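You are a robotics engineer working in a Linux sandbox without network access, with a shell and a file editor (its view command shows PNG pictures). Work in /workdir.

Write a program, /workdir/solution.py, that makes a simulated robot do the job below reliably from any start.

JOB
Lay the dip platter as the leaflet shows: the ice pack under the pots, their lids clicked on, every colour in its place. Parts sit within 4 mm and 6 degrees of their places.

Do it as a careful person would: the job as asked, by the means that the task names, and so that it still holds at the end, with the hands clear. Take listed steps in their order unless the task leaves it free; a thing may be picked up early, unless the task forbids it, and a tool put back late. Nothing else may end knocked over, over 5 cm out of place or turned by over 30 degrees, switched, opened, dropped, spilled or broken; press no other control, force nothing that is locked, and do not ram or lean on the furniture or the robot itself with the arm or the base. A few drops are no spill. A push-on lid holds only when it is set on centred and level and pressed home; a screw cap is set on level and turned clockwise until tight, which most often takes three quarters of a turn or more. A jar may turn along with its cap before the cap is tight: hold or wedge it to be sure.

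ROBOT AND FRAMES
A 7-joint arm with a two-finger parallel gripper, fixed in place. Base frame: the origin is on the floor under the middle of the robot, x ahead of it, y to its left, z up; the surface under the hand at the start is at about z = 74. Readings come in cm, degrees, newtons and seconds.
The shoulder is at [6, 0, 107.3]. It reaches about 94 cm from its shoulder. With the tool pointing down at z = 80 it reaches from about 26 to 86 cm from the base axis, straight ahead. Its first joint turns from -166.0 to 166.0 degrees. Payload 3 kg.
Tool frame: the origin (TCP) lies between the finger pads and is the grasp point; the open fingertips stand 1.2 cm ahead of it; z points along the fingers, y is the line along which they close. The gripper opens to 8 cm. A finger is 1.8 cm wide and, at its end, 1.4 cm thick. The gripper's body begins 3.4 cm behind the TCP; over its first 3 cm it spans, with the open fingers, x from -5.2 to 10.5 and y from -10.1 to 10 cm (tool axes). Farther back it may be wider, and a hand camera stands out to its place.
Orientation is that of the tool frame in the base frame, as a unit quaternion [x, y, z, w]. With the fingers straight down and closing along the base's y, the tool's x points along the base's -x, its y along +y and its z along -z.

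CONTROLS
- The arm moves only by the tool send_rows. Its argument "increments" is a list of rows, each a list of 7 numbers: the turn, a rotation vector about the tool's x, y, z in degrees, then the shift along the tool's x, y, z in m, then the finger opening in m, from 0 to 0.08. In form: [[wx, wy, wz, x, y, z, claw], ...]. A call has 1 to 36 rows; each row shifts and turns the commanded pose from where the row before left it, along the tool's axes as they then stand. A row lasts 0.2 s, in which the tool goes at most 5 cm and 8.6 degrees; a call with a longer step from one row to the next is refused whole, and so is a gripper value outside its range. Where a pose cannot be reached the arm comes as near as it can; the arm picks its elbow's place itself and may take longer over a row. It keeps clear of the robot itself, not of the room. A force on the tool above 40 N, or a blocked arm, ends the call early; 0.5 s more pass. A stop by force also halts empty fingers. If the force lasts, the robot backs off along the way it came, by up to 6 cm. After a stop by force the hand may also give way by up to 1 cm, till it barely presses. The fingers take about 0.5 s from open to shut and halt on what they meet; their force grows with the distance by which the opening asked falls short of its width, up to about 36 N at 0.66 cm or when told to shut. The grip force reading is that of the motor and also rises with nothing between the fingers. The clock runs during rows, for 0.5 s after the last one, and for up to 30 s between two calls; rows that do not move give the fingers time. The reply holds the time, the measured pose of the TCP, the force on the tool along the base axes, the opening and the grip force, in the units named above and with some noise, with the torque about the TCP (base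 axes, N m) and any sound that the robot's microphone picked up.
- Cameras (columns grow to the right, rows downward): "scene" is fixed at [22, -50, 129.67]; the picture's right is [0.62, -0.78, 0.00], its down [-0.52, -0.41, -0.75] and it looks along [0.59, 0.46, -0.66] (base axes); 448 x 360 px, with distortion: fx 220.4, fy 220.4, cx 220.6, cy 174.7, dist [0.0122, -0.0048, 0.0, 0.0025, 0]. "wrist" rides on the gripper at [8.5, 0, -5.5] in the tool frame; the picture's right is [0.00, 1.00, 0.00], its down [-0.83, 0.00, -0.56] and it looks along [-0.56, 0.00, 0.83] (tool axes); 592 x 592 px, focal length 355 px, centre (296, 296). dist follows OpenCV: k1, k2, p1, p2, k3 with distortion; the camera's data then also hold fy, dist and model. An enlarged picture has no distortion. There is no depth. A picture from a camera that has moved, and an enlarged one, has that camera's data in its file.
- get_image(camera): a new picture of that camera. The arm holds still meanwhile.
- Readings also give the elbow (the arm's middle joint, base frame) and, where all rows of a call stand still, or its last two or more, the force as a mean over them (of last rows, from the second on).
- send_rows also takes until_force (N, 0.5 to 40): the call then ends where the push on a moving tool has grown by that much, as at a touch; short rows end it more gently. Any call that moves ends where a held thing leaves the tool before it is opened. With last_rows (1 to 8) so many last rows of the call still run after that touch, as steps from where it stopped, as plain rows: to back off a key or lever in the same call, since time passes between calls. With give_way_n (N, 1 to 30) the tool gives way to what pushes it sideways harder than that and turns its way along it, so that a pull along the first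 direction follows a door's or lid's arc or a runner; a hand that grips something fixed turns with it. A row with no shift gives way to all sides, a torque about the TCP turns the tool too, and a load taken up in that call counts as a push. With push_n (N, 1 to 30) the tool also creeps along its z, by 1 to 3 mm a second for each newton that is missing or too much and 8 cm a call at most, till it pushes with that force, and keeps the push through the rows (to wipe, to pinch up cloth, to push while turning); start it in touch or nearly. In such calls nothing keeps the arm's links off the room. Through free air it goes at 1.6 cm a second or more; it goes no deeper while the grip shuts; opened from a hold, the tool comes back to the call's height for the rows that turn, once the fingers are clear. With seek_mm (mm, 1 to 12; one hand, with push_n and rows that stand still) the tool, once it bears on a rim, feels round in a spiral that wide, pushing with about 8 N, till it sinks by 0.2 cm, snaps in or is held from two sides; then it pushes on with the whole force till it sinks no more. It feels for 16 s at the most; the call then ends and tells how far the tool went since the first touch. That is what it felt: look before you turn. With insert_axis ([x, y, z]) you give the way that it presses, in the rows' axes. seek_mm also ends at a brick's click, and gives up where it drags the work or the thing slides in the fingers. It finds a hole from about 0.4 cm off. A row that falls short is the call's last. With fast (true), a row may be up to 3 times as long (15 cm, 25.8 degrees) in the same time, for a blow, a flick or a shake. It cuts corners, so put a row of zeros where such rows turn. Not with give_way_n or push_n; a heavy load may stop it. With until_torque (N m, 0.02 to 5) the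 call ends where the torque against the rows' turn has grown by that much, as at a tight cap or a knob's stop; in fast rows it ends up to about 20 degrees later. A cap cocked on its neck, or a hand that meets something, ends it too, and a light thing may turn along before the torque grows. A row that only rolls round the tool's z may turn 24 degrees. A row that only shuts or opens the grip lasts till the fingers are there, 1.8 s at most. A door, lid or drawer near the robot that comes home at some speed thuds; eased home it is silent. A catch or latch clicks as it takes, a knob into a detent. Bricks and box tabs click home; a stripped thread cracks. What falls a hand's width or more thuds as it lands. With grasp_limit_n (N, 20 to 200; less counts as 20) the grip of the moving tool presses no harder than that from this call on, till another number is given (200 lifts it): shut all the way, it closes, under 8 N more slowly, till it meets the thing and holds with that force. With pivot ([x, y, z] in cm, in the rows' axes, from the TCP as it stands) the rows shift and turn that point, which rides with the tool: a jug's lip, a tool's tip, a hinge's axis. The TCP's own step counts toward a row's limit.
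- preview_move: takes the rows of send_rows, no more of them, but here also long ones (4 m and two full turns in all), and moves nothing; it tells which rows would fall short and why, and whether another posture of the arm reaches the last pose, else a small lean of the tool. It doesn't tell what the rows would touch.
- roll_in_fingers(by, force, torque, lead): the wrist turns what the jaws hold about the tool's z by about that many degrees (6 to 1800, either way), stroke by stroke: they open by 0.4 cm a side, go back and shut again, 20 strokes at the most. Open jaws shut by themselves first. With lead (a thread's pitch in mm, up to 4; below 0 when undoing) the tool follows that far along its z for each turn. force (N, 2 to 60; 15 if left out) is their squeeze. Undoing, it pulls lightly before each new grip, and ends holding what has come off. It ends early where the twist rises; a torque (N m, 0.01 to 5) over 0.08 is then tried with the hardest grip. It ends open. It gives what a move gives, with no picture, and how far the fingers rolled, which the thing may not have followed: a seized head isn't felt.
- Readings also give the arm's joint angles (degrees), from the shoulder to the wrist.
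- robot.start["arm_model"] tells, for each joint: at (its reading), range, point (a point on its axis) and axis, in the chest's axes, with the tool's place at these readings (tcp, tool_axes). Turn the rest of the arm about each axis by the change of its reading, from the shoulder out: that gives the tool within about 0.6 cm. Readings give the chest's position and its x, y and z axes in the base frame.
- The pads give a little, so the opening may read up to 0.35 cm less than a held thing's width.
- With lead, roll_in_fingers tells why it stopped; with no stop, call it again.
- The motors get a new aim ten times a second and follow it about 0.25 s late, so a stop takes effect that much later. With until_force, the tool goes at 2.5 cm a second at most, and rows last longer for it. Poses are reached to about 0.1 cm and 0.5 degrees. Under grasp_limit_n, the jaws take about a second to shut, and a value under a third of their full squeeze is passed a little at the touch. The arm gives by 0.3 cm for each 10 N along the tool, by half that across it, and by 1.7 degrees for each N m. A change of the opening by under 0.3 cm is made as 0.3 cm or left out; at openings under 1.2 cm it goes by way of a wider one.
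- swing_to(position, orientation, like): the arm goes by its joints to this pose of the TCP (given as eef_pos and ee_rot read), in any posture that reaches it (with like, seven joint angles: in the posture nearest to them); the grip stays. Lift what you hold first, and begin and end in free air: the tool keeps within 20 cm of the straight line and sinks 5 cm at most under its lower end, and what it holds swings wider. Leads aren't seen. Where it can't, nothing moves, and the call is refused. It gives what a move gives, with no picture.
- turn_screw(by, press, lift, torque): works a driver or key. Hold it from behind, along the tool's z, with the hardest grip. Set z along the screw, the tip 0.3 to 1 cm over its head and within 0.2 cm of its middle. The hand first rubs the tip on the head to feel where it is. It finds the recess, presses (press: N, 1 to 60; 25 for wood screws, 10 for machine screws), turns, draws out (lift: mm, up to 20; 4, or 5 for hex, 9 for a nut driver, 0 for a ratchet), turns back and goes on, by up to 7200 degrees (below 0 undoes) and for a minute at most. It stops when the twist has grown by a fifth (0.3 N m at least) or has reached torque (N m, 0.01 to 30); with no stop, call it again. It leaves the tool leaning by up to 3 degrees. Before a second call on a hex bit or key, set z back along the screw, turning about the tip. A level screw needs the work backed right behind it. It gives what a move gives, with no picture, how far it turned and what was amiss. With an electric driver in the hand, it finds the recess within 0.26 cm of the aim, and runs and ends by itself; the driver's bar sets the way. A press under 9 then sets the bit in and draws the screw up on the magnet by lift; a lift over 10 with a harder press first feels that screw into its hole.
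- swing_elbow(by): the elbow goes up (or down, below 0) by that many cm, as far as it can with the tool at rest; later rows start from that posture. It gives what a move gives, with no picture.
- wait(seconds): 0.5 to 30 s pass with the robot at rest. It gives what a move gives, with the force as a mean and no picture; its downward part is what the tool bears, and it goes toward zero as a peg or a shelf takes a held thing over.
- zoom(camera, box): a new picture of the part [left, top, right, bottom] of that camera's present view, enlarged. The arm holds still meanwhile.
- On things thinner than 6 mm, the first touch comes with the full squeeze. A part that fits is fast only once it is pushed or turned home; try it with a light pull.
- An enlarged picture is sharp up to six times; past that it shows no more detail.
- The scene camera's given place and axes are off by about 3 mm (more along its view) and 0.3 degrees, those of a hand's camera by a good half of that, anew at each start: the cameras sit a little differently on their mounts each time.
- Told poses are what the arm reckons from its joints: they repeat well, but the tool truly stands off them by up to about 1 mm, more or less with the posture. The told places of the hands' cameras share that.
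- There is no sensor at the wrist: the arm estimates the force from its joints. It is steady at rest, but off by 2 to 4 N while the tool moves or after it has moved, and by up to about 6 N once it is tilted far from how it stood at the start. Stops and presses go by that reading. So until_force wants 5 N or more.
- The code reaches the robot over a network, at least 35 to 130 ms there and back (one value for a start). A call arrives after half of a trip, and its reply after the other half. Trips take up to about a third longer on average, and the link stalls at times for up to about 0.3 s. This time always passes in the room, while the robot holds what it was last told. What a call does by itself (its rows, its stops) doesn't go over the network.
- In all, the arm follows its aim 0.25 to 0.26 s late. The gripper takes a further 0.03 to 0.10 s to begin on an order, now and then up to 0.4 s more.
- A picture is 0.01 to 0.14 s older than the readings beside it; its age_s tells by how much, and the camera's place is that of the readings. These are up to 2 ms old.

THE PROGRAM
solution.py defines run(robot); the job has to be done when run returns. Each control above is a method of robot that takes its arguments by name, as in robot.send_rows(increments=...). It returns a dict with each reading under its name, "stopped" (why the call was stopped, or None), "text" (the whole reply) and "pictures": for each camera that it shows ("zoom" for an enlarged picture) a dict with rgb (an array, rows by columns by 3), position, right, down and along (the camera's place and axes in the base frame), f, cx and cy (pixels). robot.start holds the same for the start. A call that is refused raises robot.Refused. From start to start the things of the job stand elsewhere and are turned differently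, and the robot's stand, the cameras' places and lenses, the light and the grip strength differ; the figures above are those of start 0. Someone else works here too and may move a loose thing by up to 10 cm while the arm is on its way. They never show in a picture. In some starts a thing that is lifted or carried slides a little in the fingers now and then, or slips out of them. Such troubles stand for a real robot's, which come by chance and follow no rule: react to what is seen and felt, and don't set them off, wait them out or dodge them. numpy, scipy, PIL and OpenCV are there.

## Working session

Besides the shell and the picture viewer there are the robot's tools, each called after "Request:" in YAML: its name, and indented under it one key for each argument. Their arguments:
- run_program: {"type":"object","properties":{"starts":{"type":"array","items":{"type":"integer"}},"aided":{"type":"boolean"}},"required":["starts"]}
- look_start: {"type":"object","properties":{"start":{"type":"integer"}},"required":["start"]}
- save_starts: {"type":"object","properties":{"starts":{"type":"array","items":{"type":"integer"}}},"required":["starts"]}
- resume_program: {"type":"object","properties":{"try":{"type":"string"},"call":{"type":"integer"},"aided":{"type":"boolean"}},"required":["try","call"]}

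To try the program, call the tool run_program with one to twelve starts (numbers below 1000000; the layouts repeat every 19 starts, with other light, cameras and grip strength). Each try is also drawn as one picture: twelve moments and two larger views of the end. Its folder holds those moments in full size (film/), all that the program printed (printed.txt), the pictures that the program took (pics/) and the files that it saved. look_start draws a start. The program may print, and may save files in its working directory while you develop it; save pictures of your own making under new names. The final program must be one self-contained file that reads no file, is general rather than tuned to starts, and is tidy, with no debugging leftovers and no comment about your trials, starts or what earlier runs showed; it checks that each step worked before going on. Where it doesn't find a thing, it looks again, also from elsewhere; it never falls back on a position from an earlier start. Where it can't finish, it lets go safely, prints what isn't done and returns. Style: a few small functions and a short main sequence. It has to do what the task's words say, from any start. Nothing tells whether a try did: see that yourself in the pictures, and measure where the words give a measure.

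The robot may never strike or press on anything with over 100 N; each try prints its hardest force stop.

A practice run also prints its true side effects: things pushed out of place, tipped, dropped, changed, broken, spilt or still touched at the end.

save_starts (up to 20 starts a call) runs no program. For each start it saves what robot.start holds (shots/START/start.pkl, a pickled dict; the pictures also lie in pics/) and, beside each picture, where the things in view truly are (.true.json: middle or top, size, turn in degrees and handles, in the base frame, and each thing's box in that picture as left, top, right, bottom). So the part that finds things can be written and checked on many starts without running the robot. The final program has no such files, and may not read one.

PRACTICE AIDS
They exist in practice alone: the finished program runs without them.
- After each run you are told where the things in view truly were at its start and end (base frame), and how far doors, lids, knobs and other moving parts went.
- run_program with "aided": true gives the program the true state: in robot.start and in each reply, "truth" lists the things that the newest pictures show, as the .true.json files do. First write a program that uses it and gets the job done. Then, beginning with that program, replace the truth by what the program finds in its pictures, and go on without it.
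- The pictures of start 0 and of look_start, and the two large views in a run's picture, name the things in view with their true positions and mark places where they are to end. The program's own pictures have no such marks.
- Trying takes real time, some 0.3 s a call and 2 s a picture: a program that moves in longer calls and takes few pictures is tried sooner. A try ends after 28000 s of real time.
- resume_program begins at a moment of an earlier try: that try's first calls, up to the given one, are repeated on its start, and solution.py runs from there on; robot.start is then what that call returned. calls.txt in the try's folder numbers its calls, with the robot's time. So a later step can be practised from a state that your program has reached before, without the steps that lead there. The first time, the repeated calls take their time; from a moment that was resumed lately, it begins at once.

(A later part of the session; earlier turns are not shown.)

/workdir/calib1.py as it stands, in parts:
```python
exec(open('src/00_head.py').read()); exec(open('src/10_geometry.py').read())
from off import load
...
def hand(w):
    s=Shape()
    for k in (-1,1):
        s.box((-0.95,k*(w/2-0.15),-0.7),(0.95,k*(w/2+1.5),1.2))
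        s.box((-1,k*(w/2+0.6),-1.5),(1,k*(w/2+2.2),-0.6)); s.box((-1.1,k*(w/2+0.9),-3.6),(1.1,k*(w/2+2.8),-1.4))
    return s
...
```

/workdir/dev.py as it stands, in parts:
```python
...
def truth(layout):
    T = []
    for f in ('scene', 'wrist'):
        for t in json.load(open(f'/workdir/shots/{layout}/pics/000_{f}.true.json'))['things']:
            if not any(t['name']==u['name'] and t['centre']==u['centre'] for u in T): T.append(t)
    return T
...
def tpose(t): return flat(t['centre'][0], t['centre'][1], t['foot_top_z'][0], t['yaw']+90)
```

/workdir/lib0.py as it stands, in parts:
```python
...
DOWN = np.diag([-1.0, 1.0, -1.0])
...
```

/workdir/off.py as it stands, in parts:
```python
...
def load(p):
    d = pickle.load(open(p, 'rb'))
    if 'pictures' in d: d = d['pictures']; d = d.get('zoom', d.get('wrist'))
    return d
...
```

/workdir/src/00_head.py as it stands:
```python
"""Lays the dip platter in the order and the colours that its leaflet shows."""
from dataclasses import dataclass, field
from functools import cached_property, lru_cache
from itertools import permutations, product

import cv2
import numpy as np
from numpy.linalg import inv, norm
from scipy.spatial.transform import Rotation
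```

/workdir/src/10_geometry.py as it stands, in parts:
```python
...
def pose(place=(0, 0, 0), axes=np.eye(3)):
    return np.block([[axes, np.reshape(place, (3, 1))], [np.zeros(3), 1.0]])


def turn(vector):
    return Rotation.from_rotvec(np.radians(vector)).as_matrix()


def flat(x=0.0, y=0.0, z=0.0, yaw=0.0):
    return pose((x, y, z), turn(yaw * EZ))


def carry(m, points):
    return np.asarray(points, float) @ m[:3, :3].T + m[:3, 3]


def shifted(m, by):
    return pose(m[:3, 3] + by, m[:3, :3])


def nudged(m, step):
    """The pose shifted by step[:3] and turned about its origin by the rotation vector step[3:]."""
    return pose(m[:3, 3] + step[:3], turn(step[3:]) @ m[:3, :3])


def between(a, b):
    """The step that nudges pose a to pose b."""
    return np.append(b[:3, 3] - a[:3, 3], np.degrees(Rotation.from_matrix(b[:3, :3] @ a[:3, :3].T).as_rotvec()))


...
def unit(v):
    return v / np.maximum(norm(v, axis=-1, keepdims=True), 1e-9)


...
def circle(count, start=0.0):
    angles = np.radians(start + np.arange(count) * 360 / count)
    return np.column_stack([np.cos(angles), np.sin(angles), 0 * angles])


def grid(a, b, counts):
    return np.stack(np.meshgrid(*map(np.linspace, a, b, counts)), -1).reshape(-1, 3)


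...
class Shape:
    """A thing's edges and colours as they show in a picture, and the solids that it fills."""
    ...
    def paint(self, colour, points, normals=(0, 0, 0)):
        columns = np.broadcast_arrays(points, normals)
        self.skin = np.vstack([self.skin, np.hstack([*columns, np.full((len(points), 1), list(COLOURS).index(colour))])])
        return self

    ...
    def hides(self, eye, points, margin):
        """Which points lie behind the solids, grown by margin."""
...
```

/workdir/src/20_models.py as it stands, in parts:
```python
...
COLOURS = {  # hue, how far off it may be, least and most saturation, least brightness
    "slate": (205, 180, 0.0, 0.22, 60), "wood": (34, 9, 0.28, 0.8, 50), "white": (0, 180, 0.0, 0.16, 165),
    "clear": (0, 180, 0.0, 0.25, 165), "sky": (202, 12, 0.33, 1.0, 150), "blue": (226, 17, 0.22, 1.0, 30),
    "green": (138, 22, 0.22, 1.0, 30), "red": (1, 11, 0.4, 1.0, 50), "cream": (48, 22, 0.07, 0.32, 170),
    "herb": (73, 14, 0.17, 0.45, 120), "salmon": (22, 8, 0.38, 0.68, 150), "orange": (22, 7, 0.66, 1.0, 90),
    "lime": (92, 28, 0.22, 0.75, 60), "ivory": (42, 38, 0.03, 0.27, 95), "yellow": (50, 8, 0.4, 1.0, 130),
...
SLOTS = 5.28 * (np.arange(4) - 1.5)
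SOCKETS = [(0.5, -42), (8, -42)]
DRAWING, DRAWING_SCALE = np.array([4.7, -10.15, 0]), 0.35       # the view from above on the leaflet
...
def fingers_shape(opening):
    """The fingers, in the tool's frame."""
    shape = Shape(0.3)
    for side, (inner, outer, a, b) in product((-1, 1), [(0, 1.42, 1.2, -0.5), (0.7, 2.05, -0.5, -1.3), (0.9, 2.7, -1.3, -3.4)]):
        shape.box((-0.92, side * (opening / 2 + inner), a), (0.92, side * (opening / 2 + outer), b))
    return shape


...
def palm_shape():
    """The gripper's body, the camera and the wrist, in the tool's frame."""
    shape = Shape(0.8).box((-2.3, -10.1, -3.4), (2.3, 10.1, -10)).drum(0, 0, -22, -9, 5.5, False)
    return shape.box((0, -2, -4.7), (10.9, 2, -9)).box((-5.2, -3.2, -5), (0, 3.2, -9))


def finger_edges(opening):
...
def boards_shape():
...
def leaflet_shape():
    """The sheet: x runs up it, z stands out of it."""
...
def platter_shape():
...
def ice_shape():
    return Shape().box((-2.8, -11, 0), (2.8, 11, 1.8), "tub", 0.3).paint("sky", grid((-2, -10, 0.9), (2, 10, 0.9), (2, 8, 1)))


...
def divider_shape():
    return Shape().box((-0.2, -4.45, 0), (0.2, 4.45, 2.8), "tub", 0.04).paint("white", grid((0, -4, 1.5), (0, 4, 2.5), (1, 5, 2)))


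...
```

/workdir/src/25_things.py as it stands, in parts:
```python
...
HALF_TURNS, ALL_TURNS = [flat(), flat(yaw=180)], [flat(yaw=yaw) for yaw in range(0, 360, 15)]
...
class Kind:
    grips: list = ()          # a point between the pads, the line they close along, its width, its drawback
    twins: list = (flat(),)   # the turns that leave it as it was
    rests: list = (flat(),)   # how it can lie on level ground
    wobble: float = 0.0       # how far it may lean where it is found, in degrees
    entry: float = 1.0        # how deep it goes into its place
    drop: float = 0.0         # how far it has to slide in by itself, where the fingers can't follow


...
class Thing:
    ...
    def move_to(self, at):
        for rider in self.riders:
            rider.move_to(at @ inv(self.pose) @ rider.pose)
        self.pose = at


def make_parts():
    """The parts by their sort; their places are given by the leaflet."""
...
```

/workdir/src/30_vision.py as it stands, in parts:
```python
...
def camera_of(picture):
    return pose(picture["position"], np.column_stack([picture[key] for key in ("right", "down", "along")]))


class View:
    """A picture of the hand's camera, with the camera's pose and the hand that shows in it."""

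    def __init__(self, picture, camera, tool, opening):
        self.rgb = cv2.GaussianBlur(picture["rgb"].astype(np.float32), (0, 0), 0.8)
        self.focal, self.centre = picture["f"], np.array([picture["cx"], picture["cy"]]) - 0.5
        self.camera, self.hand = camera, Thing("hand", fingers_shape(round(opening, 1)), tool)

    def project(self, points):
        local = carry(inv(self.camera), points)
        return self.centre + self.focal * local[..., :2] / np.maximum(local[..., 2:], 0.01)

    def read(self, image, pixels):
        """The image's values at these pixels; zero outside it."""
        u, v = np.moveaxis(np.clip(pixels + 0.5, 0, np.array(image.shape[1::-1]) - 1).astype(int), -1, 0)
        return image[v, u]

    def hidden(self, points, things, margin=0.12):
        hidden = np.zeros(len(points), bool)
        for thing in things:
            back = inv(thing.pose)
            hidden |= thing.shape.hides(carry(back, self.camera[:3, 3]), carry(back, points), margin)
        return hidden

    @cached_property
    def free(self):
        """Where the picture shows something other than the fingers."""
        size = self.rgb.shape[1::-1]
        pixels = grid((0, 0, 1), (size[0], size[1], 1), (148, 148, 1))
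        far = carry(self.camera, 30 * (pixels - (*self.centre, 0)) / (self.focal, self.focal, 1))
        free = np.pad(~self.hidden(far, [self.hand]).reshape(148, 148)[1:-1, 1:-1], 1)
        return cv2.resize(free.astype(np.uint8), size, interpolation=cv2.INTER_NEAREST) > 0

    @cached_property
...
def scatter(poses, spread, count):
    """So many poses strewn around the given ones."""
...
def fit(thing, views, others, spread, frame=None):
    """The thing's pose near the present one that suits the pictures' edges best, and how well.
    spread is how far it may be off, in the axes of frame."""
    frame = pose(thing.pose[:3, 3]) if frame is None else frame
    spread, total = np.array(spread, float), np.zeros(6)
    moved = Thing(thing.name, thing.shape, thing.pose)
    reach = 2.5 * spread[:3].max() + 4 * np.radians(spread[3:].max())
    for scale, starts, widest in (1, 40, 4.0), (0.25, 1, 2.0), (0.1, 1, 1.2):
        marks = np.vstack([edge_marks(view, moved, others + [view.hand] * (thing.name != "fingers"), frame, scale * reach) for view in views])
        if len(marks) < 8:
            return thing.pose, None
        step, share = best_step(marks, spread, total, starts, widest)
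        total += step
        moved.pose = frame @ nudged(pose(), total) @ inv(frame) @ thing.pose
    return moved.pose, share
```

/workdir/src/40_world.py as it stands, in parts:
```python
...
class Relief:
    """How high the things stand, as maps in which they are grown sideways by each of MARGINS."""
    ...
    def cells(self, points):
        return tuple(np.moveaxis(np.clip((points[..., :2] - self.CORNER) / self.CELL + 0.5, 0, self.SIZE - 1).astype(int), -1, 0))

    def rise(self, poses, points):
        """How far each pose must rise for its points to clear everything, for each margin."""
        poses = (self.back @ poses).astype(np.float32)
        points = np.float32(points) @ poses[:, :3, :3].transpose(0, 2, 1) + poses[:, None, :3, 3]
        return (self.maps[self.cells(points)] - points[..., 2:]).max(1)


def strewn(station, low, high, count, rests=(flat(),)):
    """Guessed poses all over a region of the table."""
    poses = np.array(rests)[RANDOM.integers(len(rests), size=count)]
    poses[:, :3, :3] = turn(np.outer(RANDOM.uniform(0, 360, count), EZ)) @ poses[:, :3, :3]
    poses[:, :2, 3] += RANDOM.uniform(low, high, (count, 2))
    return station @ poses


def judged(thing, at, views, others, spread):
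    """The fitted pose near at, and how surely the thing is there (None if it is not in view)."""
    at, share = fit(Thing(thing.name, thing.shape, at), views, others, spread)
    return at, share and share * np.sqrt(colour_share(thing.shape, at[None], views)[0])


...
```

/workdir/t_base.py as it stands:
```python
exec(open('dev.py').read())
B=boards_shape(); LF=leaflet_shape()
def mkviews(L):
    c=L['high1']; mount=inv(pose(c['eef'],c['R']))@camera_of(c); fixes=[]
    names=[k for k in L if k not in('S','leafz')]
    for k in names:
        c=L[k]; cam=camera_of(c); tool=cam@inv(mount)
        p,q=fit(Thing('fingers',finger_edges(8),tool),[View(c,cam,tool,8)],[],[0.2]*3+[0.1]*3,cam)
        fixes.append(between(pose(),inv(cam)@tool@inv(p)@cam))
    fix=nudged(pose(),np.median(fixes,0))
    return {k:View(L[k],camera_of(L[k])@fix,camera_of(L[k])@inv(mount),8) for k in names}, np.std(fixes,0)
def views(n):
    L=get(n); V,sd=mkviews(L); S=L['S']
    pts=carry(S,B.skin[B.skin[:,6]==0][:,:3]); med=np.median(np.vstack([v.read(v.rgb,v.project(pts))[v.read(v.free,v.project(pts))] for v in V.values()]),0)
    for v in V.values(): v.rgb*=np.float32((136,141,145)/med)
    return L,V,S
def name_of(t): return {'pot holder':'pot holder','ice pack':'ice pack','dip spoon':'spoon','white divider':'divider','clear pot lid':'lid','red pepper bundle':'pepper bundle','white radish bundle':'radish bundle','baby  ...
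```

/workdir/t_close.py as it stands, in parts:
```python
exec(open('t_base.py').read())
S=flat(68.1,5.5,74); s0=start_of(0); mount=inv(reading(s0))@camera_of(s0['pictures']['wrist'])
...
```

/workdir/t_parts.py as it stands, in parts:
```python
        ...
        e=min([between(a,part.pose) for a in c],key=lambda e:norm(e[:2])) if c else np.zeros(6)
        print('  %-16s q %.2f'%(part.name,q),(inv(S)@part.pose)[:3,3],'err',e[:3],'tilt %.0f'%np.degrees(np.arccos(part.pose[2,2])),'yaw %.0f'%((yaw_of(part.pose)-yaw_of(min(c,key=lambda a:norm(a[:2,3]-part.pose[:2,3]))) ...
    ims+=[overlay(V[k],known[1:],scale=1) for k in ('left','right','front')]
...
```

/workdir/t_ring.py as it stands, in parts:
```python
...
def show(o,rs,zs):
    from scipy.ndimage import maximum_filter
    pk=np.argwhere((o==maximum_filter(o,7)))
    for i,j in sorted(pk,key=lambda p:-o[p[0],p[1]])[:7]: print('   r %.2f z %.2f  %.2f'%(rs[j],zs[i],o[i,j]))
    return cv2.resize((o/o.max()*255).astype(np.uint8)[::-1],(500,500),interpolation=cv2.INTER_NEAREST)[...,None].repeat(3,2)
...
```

View /workdir/view/m.png

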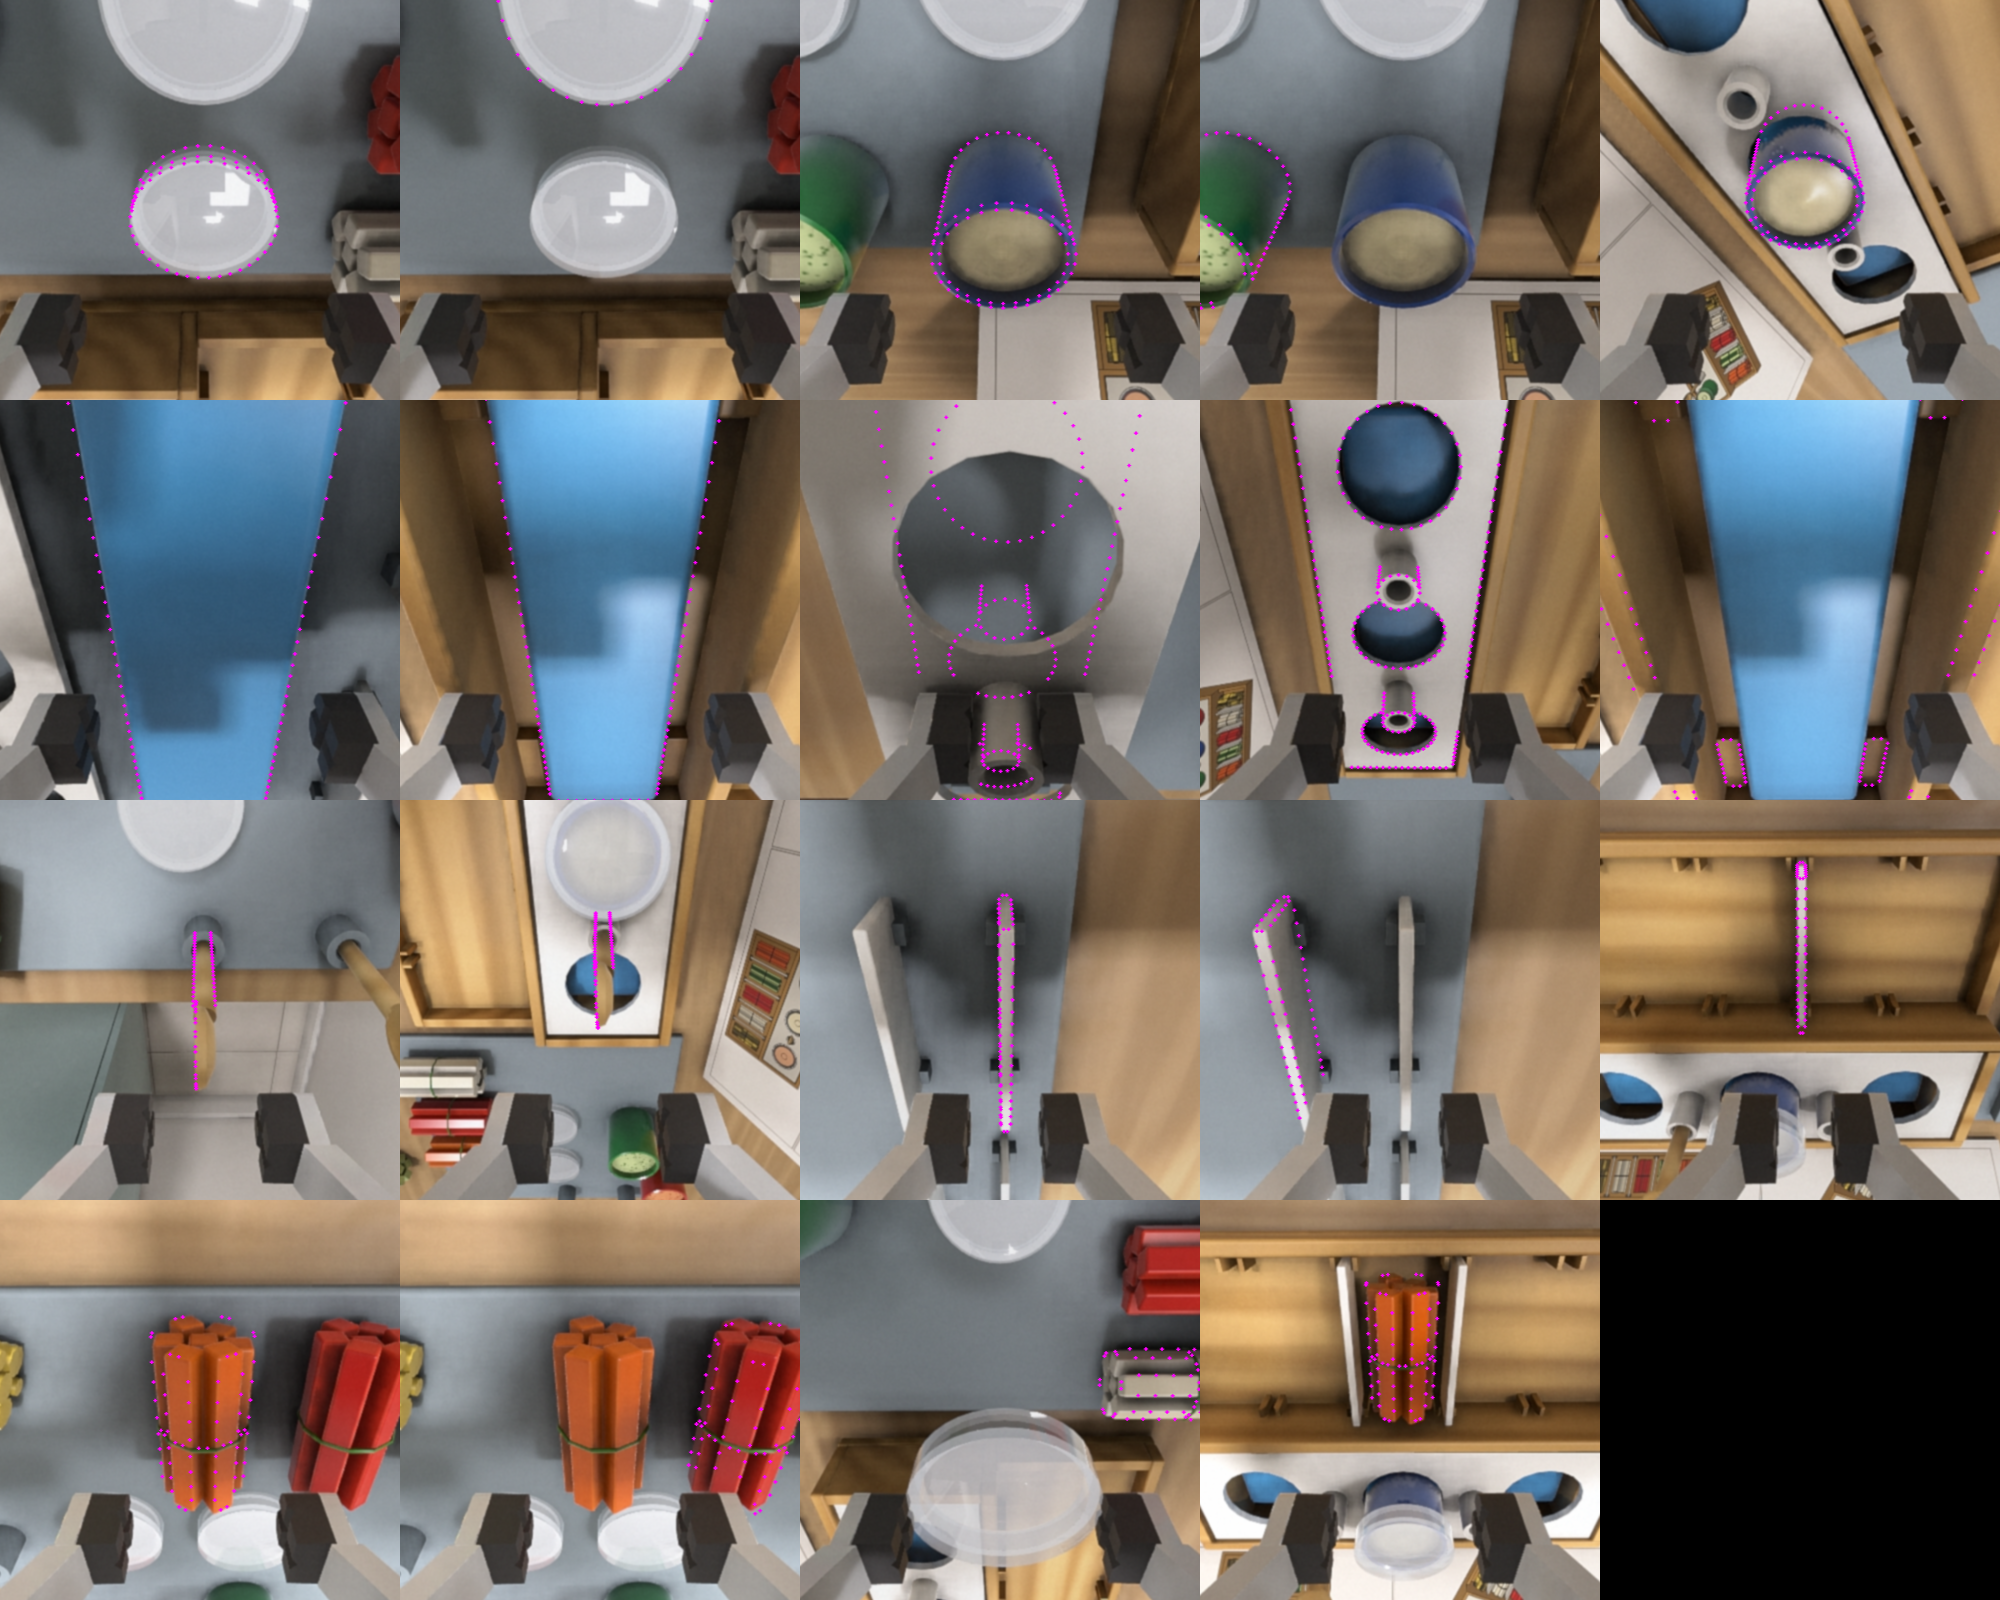

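```bash
cd /workdir && python3 - <<'E'
s=open('src/20_models.py').read()
s=s.replace("""    return Shape().box((-2.8, -11, 0), (2.8, 11, 1.8), "tub", 0.3)""","""    return Shape().box((-2.77, -10.97, 0), (2.77, 10.97, 1.77), "tub", 0.3)""")
s=s.replace("""    return Shape().box((-0.2, -4.45, 0), (0.2, 4.45, 2.8), "tub", 0.04).paint("white", grid((0, -4, 1.5), (0, 4, 2.5), (1, 5, 2)))
""","""    shape = Shape().box((-0.2, -4.45, 0), (0.2, 4.45, 2.8), "tub", 0.04)
    for end, (z, face) in product((-EY, EY), [(0, -EZ), (2.8, EZ)]):
        shape.line(4.45 * end + (-0.12, 0, z), 4.45 * end + (0.12, 0, z), end, face, 0.04, 0.04)
    return shape.paint("white", grid((0, -4, 1.5), (0, 4, 2.7), (1, 5, 2)))
""")
open('src/20_models.py','w').write(s)
s=open('src/30_vision.py').read()
s=s.replace("""    def __init__(self, picture, camera, tool, opening):
        self.rgb = cv2.GaussianBlur(picture["rgb"].astype(np.float32), (0, 0), 0.8)""","""    def __init__(self, picture, camera, tool, opening, gain=1):
        self.rgb = cv2.GaussianBlur(picture["rgb"] * np.float32(gain), (0, 0), 0.8)""")
s=s.replace('''    @cached_property
    def free(self):''','''    def without(self, things):
        """The same view with these things blanked out."""
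        free = self.free.astype(np.uint8)
        for thing in things:
            points = carry(thing.pose, thing.shape.surface[::7])
            points = points[carry(inv(self.camera), points)[:, 2] > 2]
            if len(points):
                cv2.fillConvexPoly(free, cv2.convexHull(self.project(points).astype(np.int32)), 0)
        view = copy(self)
        view.free, view.grain, view.colours = free > 0, self.grain, self.colours
        return view

    @cached_property
    def free(self):''')
s=s.replace("(1, 40, 4.0)","(1, 120, 4.0)")
open('src/30_vision.py','w').write(s)
s=open('src/00_head.py').read()
s=s.replace("from dataclasses","from copy import copy\nfrom dataclasses")
open('src/00_head.py','w').write(s)
s=open('src/40_world.py').read()
s+='''

class Table:
    """The things on the table, where they were last seen."""
    SURE = 0.36

    def __init__(self):
        self.boards, self.platter = Thing("boards", boards_shape()), Thing("platter", platter_shape())
        self.leaflet, self.parts = Thing("leaflet", leaflet_shape()), make_parts()
        self.things = [self.boards, self.platter, self.leaflet, *sum(self.parts.values(), [])]

    def others(self, *without):
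        return [thing for thing in self.things if thing.pose is not None and thing not in without]

    def relief(self, *without):
        return Relief(self.boards.pose, self.others(*without))

    def guesses(self, thing):
        station = self.boards.pose
        if thing is self.platter:
            return scatter([station], (5, 5, 0, 0, 0, 12), 5000)
        if thing is self.leaflet:
            return scatter([station @ pose((15, 0, 0.1), turn(-60 * EY))], (4, 7, 0, 0, 0, 10), 5000)
        poses = strewn(station, (-39, -49), (22, 49), 90000, thing.kind.rests[:1] * 2 + thing.kind.rests)
        poses[:, 2, 3] += self.relief(thing).rise(pose() + poses * (0, 0, 0, 1) * [[1], [1], [0], [0]] + station[2, 3] * np.outer([0, 0, 1, 0], [0, 0, 0, 1]), np.zeros((1, 3)))[:, 0]
        near = [station @ flat(x, y, 0.8) for x, y in SOCKETS if thing.name == "spoon"] + [thing.pose] * (thing.pose is not None)
        return np.concatenate([poses, scatter(near, (0.5, 0.5, 0.1, 1, 1, 25), 1500)]) if near else poses

    def search(self, thing, views):
        """Looks for the thing all over these views."""
        others = self.others(thing, *thing.riders)
        blanked = [view.without([other for other in others if other not in (self.boards, self.platter)]) for view in views]
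        at, sure = best_pose(thing, self.guesses(thing), blanked, others)
        if (sure or 0) > self.SURE:
            thing.move_to(at)
            self.level(thing, views)
        return (sure or 0) > self.SURE

    def confirm(self, thing, views, spread=0.35):
        """Whether the thing is about where it was (None if it is out of view); refines its pose."""
        tilt = 1 + thing.kind.wobble / 2
        at, sure = judged(thing, thing.pose, views, self.others(thing), (spread, spread, spread, tilt, tilt, 8 * spread))
        if (sure or 0) > self.SURE:
            thing.move_to(at)
            self.level(thing, views)
        return sure if sure is None else sure > self.SURE

    def level(self, thing, views):
        """A thing that all but lies level at a height where it can rest is taken to do so."""
        floors = [self.boards.pose[2, 3] + z for z in (0, 0.8)] + ([thing.goal[2, 3]] if thing.base else [])
        for rest, floor in product(thing.kind.rests, floors):
            tilt = np.degrees(np.cross(thing.pose[:3, :3] @ rest[2, :3], EZ))
            sink = floor + rest[2, 3] - thing.pose[2, 3]
            if norm(tilt) < 5 and abs(sink) < 0.4 and thing.pose[2, :3] @ rest[2, :3] > 0:
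                middle = pose(carry(thing.pose, thing.shape.surface.mean(0)))
                at = nudged(middle, np.r_[sink * EZ, tilt]) @ inv(middle) @ thing.pose
                at[2, 3] = floor + rest[2, 3]
                thing.move_to(fit(Thing(thing.name, thing.shape, at), views, self.others(thing), (0.2, 0.2, 0.01, 0.01, 0.01, 1))[0])
                return
'''
s=s.replace("""        poses[:, 2, 3] += self.relief(thing).rise(pose() + poses * (0, 0, 0, 1) * [[1], [1], [0], [0]] + station[2, 3] * np.outer([0, 0, 1, 0], [0, 0, 0, 1]), np.zeros((1, 3)))[:, 0]
""","""        poses[:, 2, 3] += self.relief(thing).height(poses[:, :3, 3])[:, 0]
""")
s=s.replace('''    def rise(self''','''    def height(self, points):
        return self.maps[self.cells(carry(self.back, points))]

    def rise(self''')
open('src/40_world.py','w').write(s)
s=open('src/25_things.py').read()
s=s.replace("""        for rider in self.riders:
            rider""","""        for rider in self.riders:
            rider""")
s=s.replace("grips: list = ()  ","grips: tuple = () ").replace("twins: list = (flat(),)   ","twins: tuple = (flat(),)  ").replace("rests: list = (flat(),)   ","rests: tuple = (flat(),)  ")
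open('src/25_things.py','w').write(s)
E
cat > src/50_arm.py <<'E'


# ---------------------------------------------------------------- the arm

SHOULDER = np.array([6, 0, 107.3])


class Setback(Exception):
    """A step did not work."""


def tool_at(x, y, z, heading, lean_x=0.0, lean_y=0.0):
    return pose((x, y, z), turn((lean_x, lean_y, 0)) @ turn(heading * EZ) @ DOWN)


def wrist_turn(tools):
    """How far the hand is turned from facing away from the robot, and that bearing."""
    bearing = np.degrees(np.arctan2(tools[..., 1, 3], tools[..., 0, 3]))
    heading = np.degrees(np.arctan2(-tools[..., 1, 0] - tools[..., 0, 1], tools[..., 1, 1] - tools[..., 0, 0]))
    return (heading - bearing + 135) % 360 - 135, bearing


def stance(tool):
    """The arguments of tool_at for this pose; between two of them the wrist stays within its range."""
    heading = sum(wrist_turn(tool))
    return np.r_[tool[:3, 3], heading, between(tool_at(0, 0, 0, heading), tool)[3:5]]


def strain(tools):
    """How awkward each pose is for the arm; infinite where it is out of reach."""
    fingers = tools[:, :3, 2]
    flange = tools[:, :3, 3] - 20.7 * fingers - SHOULDER
    reach = np.hypot(dot(flange, fingers), norm(np.cross(flange, fingers), axis=1) - 8.8)
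    lean, (twist, _) = np.degrees(np.arccos(np.clip(-fingers[:, 2], -1, 1))), wrist_turn(tools)
    cost = (lean / 14) ** 2 + (twist / 150) ** 2 + 2 * np.maximum(reach - 68.5, 0)
    return np.where((30 < reach) & (reach < 70.3) & (lean < 58) & (-100 < twist) & (twist < 192), cost, np.inf)


def hand_points(opening):
    return np.vstack([fingers_shape(round(opening, 1)).surface, palm_shape().surface])


class Arm:
    def __init__(self, robot):
        self.robot, self.opening, self.load, self.heard = robot, 8.0, None, ""
        self.note(robot.start)
        self.aim = self.pose
        self.mount = inv(self.pose) @ camera_of(robot.start["pictures"]["wrist"])
        self.camera_fix, self.gain = pose(), 1.0

    def note(self, reply):
        self.pose = pose(reply["eef_pos"], Rotation.from_quat(reply["ee_rot"]).as_matrix())
        self.width, self.force = reply["width"], np.array(reply["wrist_force"])
        self.heard += str(reply.get("heard") or "")

    def follow(self, path, **options):
        """Runs through the poses, one to a row. False if a force stopped it."""
        steps = [(between(a, b).reshape(2, 3) @ a[:3, :3]) for a, b in zip([self.aim, *path], path)]
        rows = [[*swing, *shift / 100, self.opening / 100] for shift, swing in steps]
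        for first in range(0, len(rows), 36):
            reply = self.robot.send_rows(increments=np.array(rows[first:first + 36]).tolist(), **options)
            self.note(reply)
            self.aim = self.pose if reply["stopped"] else path[first:first + 36][-1]
            if self.load and (self.width < 0.5 * self.load.width or "left the tool" in str(reply["stopped"])):
                self.load = None
                raise Setback("it slipped out of the fingers")
            if reply["stopped"]:
                return False
        return True

    def move(self, goal, step=4.0):
        """Goes straight to goal, easing in and out."""
        a, b = stance(self.aim), stance(goal)
        count = int(1.5 * max(norm(b[:3] - a[:3]) / step, norm(b[3:] - a[3:]) / 7.5)) + 2
        shares = np.linspace(0, 1, count + 1)[1:]
        if not self.follow([tool_at(*(a + (b - a) * share)) for share in shares ** 2 * (3 - 2 * shares)]):
            raise Setback("the hand met something")
        if (gap(self.pose, goal) > (0.8, 4)).any():
            self.aim = self.pose
            raise Setback("the arm fell short")

    def move_exactly(self, goal):
        self.move(goal, 1.5)
        for _ in range(2):
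            if (gap(self.pose, goal) > (0.04, 0.3)).any():
                self.follow([nudged(self.aim, between(self.pose, goal))] * 2)

    def lower(self, depth, step=0.25):
        """Goes down by depth or until it touches; tells how much of the way is left."""
        count, floor = int(depth / step) + 1, self.pose[2, 3] - depth
        self.follow([shifted(self.aim, -depth * (k + 1) / count * EZ) for k in range(count)], until_force=6)
        return self.pose[2, 3] - floor

    def lift(self, height):
        self.move(shifted(self.aim, height * EZ), 1.5)

    def grip(self, opening):
        self.opening = opening
        self.follow([self.aim])

    def travel(self, goal, relief):
        """Goes up, across and down to goal, just high enough to clear everything."""
        a, b = stance(self.aim), stance(goal)
        points = hand_points(max(self.width, self.opening))
        if self.load:
            points = np.vstack([points, carry(self.load.pose, self.load.part.shape.surface[::3])])
        way = np.array([tool_at(*at) for at in np.linspace(a, b, 40)])
        height = (way[:, 2, 3] + relief.rise(way, points)[:, -1]).max() + 1.5
        for at in a, b:
            self.move(tool_at(*at[:2], max(height, at[2]), *at[3:]))
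        if height > b[2]:
            self.move(goal, 2.0)

    def picture(self):
        self.note(self.robot.wait(seconds=0.5))
        return self.robot.get_image(camera="wrist")["pictures"]["wrist"]

    def view_of(self, picture):
        camera = camera_of(picture)
        return View(picture, camera @ self.camera_fix, camera @ inv(self.mount), self.width, self.gain)

    def look(self):
        return self.view_of(self.picture())

    def pose_to_see(self, point, distance, axes):
        """The pose with these axes from which the camera looks at the point."""
        return pose(point - axes @ carry(self.mount, distance * EZ), axes)
E
cat > src/60_survey.py <<'E'


# ---------------------------------------------------------------- looking the table over

VANTAGES = [(-1, 30, 32, -12), (0, 0, 30, -12), (2, -30, 34, -12), (-18, -30, 36, -25)]     # x, y, distance, lean


def calibrate(arm, pictures):
    """Corrects the camera's given place by where the fingers show."""
    fixes = []
    for view in map(arm.view_of, pictures):
        seen, _ = fit(Thing("fingers", finger_edges(arm.width), view.hand.pose), [view], [], [0.2] * 3 + [0.1] * 3, view.camera)
        fixes.append(between(pose(), inv(view.camera) @ view.hand.pose @ inv(seen) @ view.camera))
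    arm.camera_fix = arm.camera_fix @ nudged(pose(), np.median(fixes, 0))


def find_boards(arm, table):
    """Finds the grey boards from high up, and takes the white balance from them."""
    boards, pictures = table.boards, []
    arm.lift(114 - arm.pose[2, 3])
    for bearings in (-40, 5, 50), (75, 28, -18, -65):
        for bearing in bearings:
            arm.move(flat(6, yaw=bearing) @ tool_at(44, 0, 116, 0, 0, 8))
            pictures.append(arm.picture())
        calibrate(arm, pictures)
        views = [arm.view_of(picture) for picture in pictures]
        guesses = strewn(flat(z=74), (15, -70), (90, 80), 200000)
        boards.pose, sure = best_pose(boards, guesses[dot(guesses[:, :2, 0], unit(guesses[:, :2, 3])) > 0.6], views, [])
        if (sure or 0) > 0.45:
            grey = carry(boards.pose, boards.shape.skin[boards.shape.skin[:, 6] == 0, :3])
            samples = [view.read(view.rgb, view.project(grey))[view.read(view.free, view.project(grey))] for view in views]
            arm.gain = BOARD_GREY / np.median(np.vstack(samples), 0)
            return [arm.view_of(picture) for picture in pictures]
    raise Setback("the boards were not found")


def look_from(arm, table, point, distance, lean, heading=0):
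    """A view of a point that is given in the boards' frame."""
    station = table.boards.pose
    tool = arm.pose_to_see(carry(station, point), distance, (station @ tool_at(0, 0, 0, heading) @ pose(axes=turn(-lean * EY)))[:3, :3])
    while np.isinf(strain(tool[None])[0]) and norm(tool[:2, 3]) > 60:
        tool = shifted(tool, -2 * unit(tool[:3, 3] * (1, 1, 0)))
    arm.travel(tool, table.relief())
    return arm.look()


def survey(arm, table, things, views=()):
    """Finds these things, looking again from other sides for those that do not show."""
    views = list(views)
    for heading in 0, 35, -35:
        arm.grip(8.0)
        views += [look_from(arm, table, (x, y, 2), distance, lean, heading) for x, y, distance, lean in VANTAGES]
        things = [thing for thing in things if not table.search(thing, views[-5:])]
        if not things:
            return
    raise Setback(f"the {things[0].name} was not found")


def best_order(view, leaflet, things, spots, size):
    """The things in the order in which their colours show at these spots of the leaflet's drawing."""
    def colour_at(points):
        return view.read(view.rgb, view.project(carry(leaflet.pose, DRAWING + DRAWING_SCALE * points))).mean(0)

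    paper = colour_at(np.vstack([grid((-8, y, 0), (8, y, 0), (9, 1, 1)) for y in (-17, 17)]))
    patches = np.float32([[colour_at(spot + grid(-size, size, (7, 7, 1))) / paper for spot in spots]])
    hue, saturation, _ = cv2.cvtColor(patches, cv2.COLOR_RGB2HSV)[0].T
    known = np.array([list(COLOURS.values())[int(thing.shape.skin[-1, 6])] for thing in things])
    miss = abs(saturation * np.exp(1j * np.radians(hue)) - (known[:, 2:4].mean(1) * np.exp(1j * np.radians(known[:, 0])))[:, None]) ** 2
    order = min(permutations(range(len(things))), key=lambda order: miss[order, range(len(spots))].sum())
    return [things[k] for k in order]


def read_leaflet(arm, table):
    """Gives every part its place, the coloured ones as the leaflet's view from above has them."""
    leaflet, platter, parts = table.leaflet, table.platter, table.parts
    for heading in 0, 20, -20:
        view = look_from(arm, table, carry(inv(table.boards.pose) @ leaflet.pose, DRAWING), 28, 15, heading)
        if table.confirm(leaflet, [view]) or table.search(leaflet, [view]):
            break
    else:
        raise Setback("the leaflet could not be read")
    holes, lanes = grid((0, -8.8, 0), (0, 8.8, 0), (1, 3, 1)), grid((-4.6, -10.56, 0.8), (-4.6, 10.56, 0.8), (1, 5, 1))
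    parts["pots"] = best_order(view, leaflet, parts["pots"], holes + 5 * EX, np.array([1, 1, 0]))
    parts["bundles"] = best_order(view, leaflet, parts["bundles"], lanes * (1, 1, 0), np.array([2.5, 1, 0]))
    holder, = parts["holder"]
    places = {
        "ice": [(platter, flat(5, 0, 0.8))], "holder": [(platter, flat(5, 0, 4))],
        "pots": [(holder, pose(hole - 1.4 * EZ)) for hole in holes], "lids": [(pot, flat(z=4.45)) for pot in parts["pots"]],
        "spoons": [(holder, flat(0, y, -1.4)) for y in (4.4, -4.4)], "dividers": [(platter, flat(-4.6, y, 0.8, 90)) for y in SLOTS],
        "bundles": [(platter, pose(lane)) for lane in lanes],
    }
    for sort in parts:
        for part, (base, place) in zip(parts[sort], places[sort]):
            part.base, part.place = base, place
E
cat > src/70_plan.py <<'E'


# ---------------------------------------------------------------- choosing a grasp

HOVER = 7.0                                    # how far over a grasp the hand stops to look
TIGHTNESS = np.array([np.inf, 7, 2.5, 0.8, 0])  # the drawback of clearing none, one or more of the margins


@dataclass
class Load:
    """A part and how it is held, or is to be held."""
    part: Thing
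    pose: np.ndarray          # in the tool's frame
    width: float
    twin: np.ndarray          # how it is turned at its goal
    spot: np.ndarray = None   # where it is put down on the way, for a new grasp
    seen: np.ndarray = None   # its pose in the tool's frame as the camera first saw it

    @property
    def target(self):
        return (self.part.goal if self.spot is None else self.spot) @ self.twin @ inv(self.pose)


@lru_cache(None)
def grasps_of(part):
    """The tool's poses, in the part's frame, that hold it without hitting it; their widths and drawbacks."""
    found = []
    for (core, line, width, drawback), angle, side in product(part.kind.grips, np.arange(0, 360, 7.5), (-1, 1)):
        fingers = turn(angle * line) @ (EX if line[2] else -EZ)
        grasp = pose(core - 0.6 * fingers, np.column_stack([np.cross(side * line, fingers), side * line, fingers]))
        points = carry(grasp, hand_points(width + 0.8)[::2])
        if not part.shape.hides(points, points, 0.12).any():
            found.append((grasp, width, drawback))
    return [np.array(column) for column in zip(*found)]


def costs_at(tools, relief, openings, slack=0.0):
    """For each pose of the tool, how awkward and how tight it is there; it may stay higher by slack."""
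    flat_list, openings = tools.reshape(-1, 4, 4), np.broadcast_to(openings, tools.shape[:-2]).ravel()
    costs = strain(flat_list)
    for opening in np.unique(openings):
        chosen = np.flatnonzero(np.isfinite(costs) & (openings == opening))
        for some in np.array_split(chosen, len(chosen) // 300 + 1):
            rise = relief.rise(flat_list[some], hand_points(opening)) + 0.08
            costs[some] += TIGHTNESS[(rise < slack).sum(1)] + 4 * np.maximum(rise[:, 0], 0)
    return costs.reshape(tools.shape[:-2])


def free_spot(table, part):
    """The nearest bare stretch of table with room for the part and the hand."""
    spots = np.array([table.boards.pose @ pose(place) for place in grid((-31, -36, 0), (-20, 36, 0), (5, 25, 1))])
    room = np.vstack([radius * circle(24) for radius in np.linspace(0, 5 + norm(part.shape.surface[:, :2], axis=1).max(), 7)])
    crowded = table.relief(part).rise(spots, room)[:, -1]
    return spots[np.argmin(norm(spots[:, :2, 3] - part.pose[:2, 3], axis=1) + 100 * crowded + 100 * (norm(spots[:, :2, 3], axis=1) < 42))]


def plan_for(table, part, shake=0.0):
    """The best grasp that can take the part to its place; failing that, one that stands it on a free spot."""
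    grasps, widths, drawbacks = grasps_of(part)
    twins, relief = np.array(part.kind.twins), table.relief(part)
    picks = costs_at(part.pose @ twins[:, None] @ grasps, relief, widths + 0.8) + shake
    for spot, turns in (None, twins), (free_spot(table, part), np.array(ALL_TURNS)):
        goal, slack = (part.goal, part.kind.drop) if spot is None else (spot, 0.3)
        usable = np.flatnonzero(np.isfinite(picks.min(0)))
        puts = costs_at(goal @ turns[:, None] @ grasps[usable], relief, widths[usable] + 0.6, slack)
        totals = picks.min(0)[usable] + puts.min(0) + drawbacks[usable]
        if np.isfinite(totals).any():
            k = totals.argmin()
            grasp, twin = usable[k], twins[picks[:, usable[k]].argmin()]
            return Load(part, inv(twin @ grasps[grasp]), widths[grasp], turns[puts[:, k].argmin()] @ inv(twin), spot)
    raise Setback("no grasp is free")
E
cat > t_plan.py <<'E'
exec(open('t_base.py').read())
class FakeArm: pass
for n in map(int,sys.argv[1:]):
    L,V,S=views(n); t0=time.time(); tb=Table(); hv=[V['high%d'%i] for i in range(3)]
    g=strewn(flat(z=74), (15, -70), (90, 80), 200000)
    tb.boards.pose,sure=best_pose(tb.boards,g[dot(g[:, :2, 0], unit(g[:, :2, 3])) > 0.6],hv,[]); print(n,'boards',between(S,tb.boards.pose),round(sure,2),'%.1fs'%(time.time()-t0))
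    vs=[V[k] for k in ('high1','left','plat','right','front')]; T=truth(n-19)
    sures=[]; obp=best_pose
    def best_pose(*a):
        r=obp(*a); sures.append(r[1] or 0); return r
    for t in tb.things[1:]:
        if not tb.search(t,vs): print('   MISSING',t.name)
    best_pose=obp
    look_from=lambda *a: V['leaf']
    read_leaflet(None,tb)
    print('  ',[p.name for p in tb.parts['pots']+tb.parts['bundles']],'%.1fs'%(time.time()-t0))
    for part in sum(tb.parts.values(),[]):
        if part.pose is None: continue
        t1=time.time(); c=[tpose(t) for t in T if name_of(t)==part.name]
        e=min([between(a,part.pose) for a in c],key=lambda e:norm(e[:2])) if c else np.zeros(6)
        if part.name=='lid' : e*=0
        msg=''
        try:
            ld=plan_for(tb,part); a=stance(part.pose@inv(ld.pose)); b=stance(ld.target)
            ca=costs_at((part.pose@inv(ld.pose))[None],tb.relief(part),ld.width+.8)[0]; cb=costs_at(ld.target[None],tb.relief(part),ld.width+.6,part.kind.drop)[0]
            msg='%s pick h %.0f l %.0f c %.1f put h %.0f l %.0f c %.1f'%('PARK' if ld.spot is not None else '',a[3],norm(a[4:]),ca,b[3],norm(b[4:]),cb)
            bad=ld.spot is not None or ca+cb>9
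        except Setback as x: msg=str(x); bad=True
        q=sures[tb.things.index(part)-1]
        if bad or q<0.5 or norm(e[:3])>0.5 or len(sys.argv)==2: print('  %-16s q %.2f'%(part.name,q),(inv(S)@part.pose)[:3,3],'err',e[:3],'tilt %.0f'%np.degrees(np.arccos(part.pose[2,2].clip(-1,1))),msg,'%.1fs'%(time.time()-t1))
        part.pose=part.goal
E
sed -i 's/^SLOTS = /BOARD_GREY = np.array([136, 141, 145])\nSLOTS = /' src/20_models.py; python3 t_plan.py 29
```

```text
29 boards [-0.07  0.07 -0.07  0.03 -0.08 -0.03] 0.69 2.3s
   ['red pot', 'blue pot', 'green pot', 'corn bundle', 'radish bundle', 'pepper bundle', 'cucumber bundle', 'carrot bundle'] 48.8s
  ice pack         q 0.73 [-1.3  30.55  0.73] err [ 0.03  0.11 -0.07] tilt 0 no grasp is free 0.1s
  pot holder       q 0.71 [ 7.45 30.56  1.84] err [0.02 0.09 0.04] tilt 0  pick h 60 l 15 c 2.7 put h 60 l 15 c 1.2 2.1s
  red pot          q 0.53 [ 13.2  -36.39  -0.48] err [ 0.33  0.13 -0.38] tilt 20 no grasp is free 0.1s
  blue pot         q 0.56 [  7.88 -20.42   0.73] err [ 0.06  0.05 -0.07] tilt 0  pick h -8 l 8 c 0.4 put h 120 l 8 c 0.5 0.8s
  green pot        q 0.53 [  7.47 -28.01   0.15] err [-0.26 -0.3  -0.65] tilt 8  pick h 26 l 9 c 2.1 put h 120 l 15 c 1.4 0.6s
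  lid              q 0.79 [ -0.51 -35.38   0.72] err [0. 0. 0.] tilt 0  pick h -14 l 0 c 0.0 put h 45 l 0 c 0.8 0.9s
  lid              q 0.79 [ -0.51 -27.93   0.72] err [0. 0. 0.] tilt 0  pick h -18 l 0 c 0.1 put h 45 l 0 c 0.8 0.9s
  lid              q 0.76 [ -0.48 -20.43   0.72] err [0. 0. 0.] tilt 0  pick h 74 l 0 c 0.1 put h 45 l 0 c 0.8 0.9s
  spoon            q 0.53 [14.39 -4.22  0.37] err [-22.19  31.22  -0.43] tilt 90 no grasp is free 0.1s
  spoon            q 0.40 [ -9.99 -11.62   1.18] err [-28.89  14.05   0.38] tilt 90 no grasp is free 0.1s
  divider          q 0.62 [-7.5  37.05  0.73] err [ 0.05  0.12 -0.07] tilt 0  pick h 135 l 0 c 0.2 put h 45 l 0 c 0.0 0.2s
  divider          q 0.66 [-11.53  37.05   0.73] err [ 0.01  0.06 -0.07] tilt 0  pick h 135 l 0 c 0.2 put h 45 l 0 c 0.0 0.2s
  divider          q 0.57 [-11.53  24.45   1.72] err [-0.29  0.36  0.92] tilt 0  pick h 135 l 0 c 0.2 put h 45 l 0 c 0.0 0.2s
  divider          q 0.43 [-27.23 -47.18   0.13] err [ 39.26 -61.39  -0.67] tilt 90 no grasp is free 0.1s
  corn bundle      q 0.49 [-13.19 -43.75  -0.64] err [0. 0. 0.] tilt 4 no grasp is free 0.1s
  radish bundle    q 0.61 [ -9.33 -19.4    0.73] err [-0.03  0.11 -0.07] tilt 0  pick h 45 l 0 c 7.0 put h 45 l 0 c 6.7 0.2s
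  pepper bundle    q 0.63 [ -9.44 -24.9    0.72] err [-0.11  0.04 -0.08] tilt 0  pick h 45 l 0 c 2.5 put h 45 l 0 c 6.7 0.2s
  cucumber bundle  q 0.64 [-20.6  -28.95   0.05] err [-0.44 -0.02  0.05] tilt 9  pick h -58 l 9 c 0.7 put h 45 l 0 c 6.7 0.2s
  carrot bundle    q 0.65 [-10.88 -33.04   0.72] err [ 0.03  0.17 -0.08] tilt 0  pick h -53 l 0 c 0.2 put h 45 l 0 c 6.7 0.2s
```

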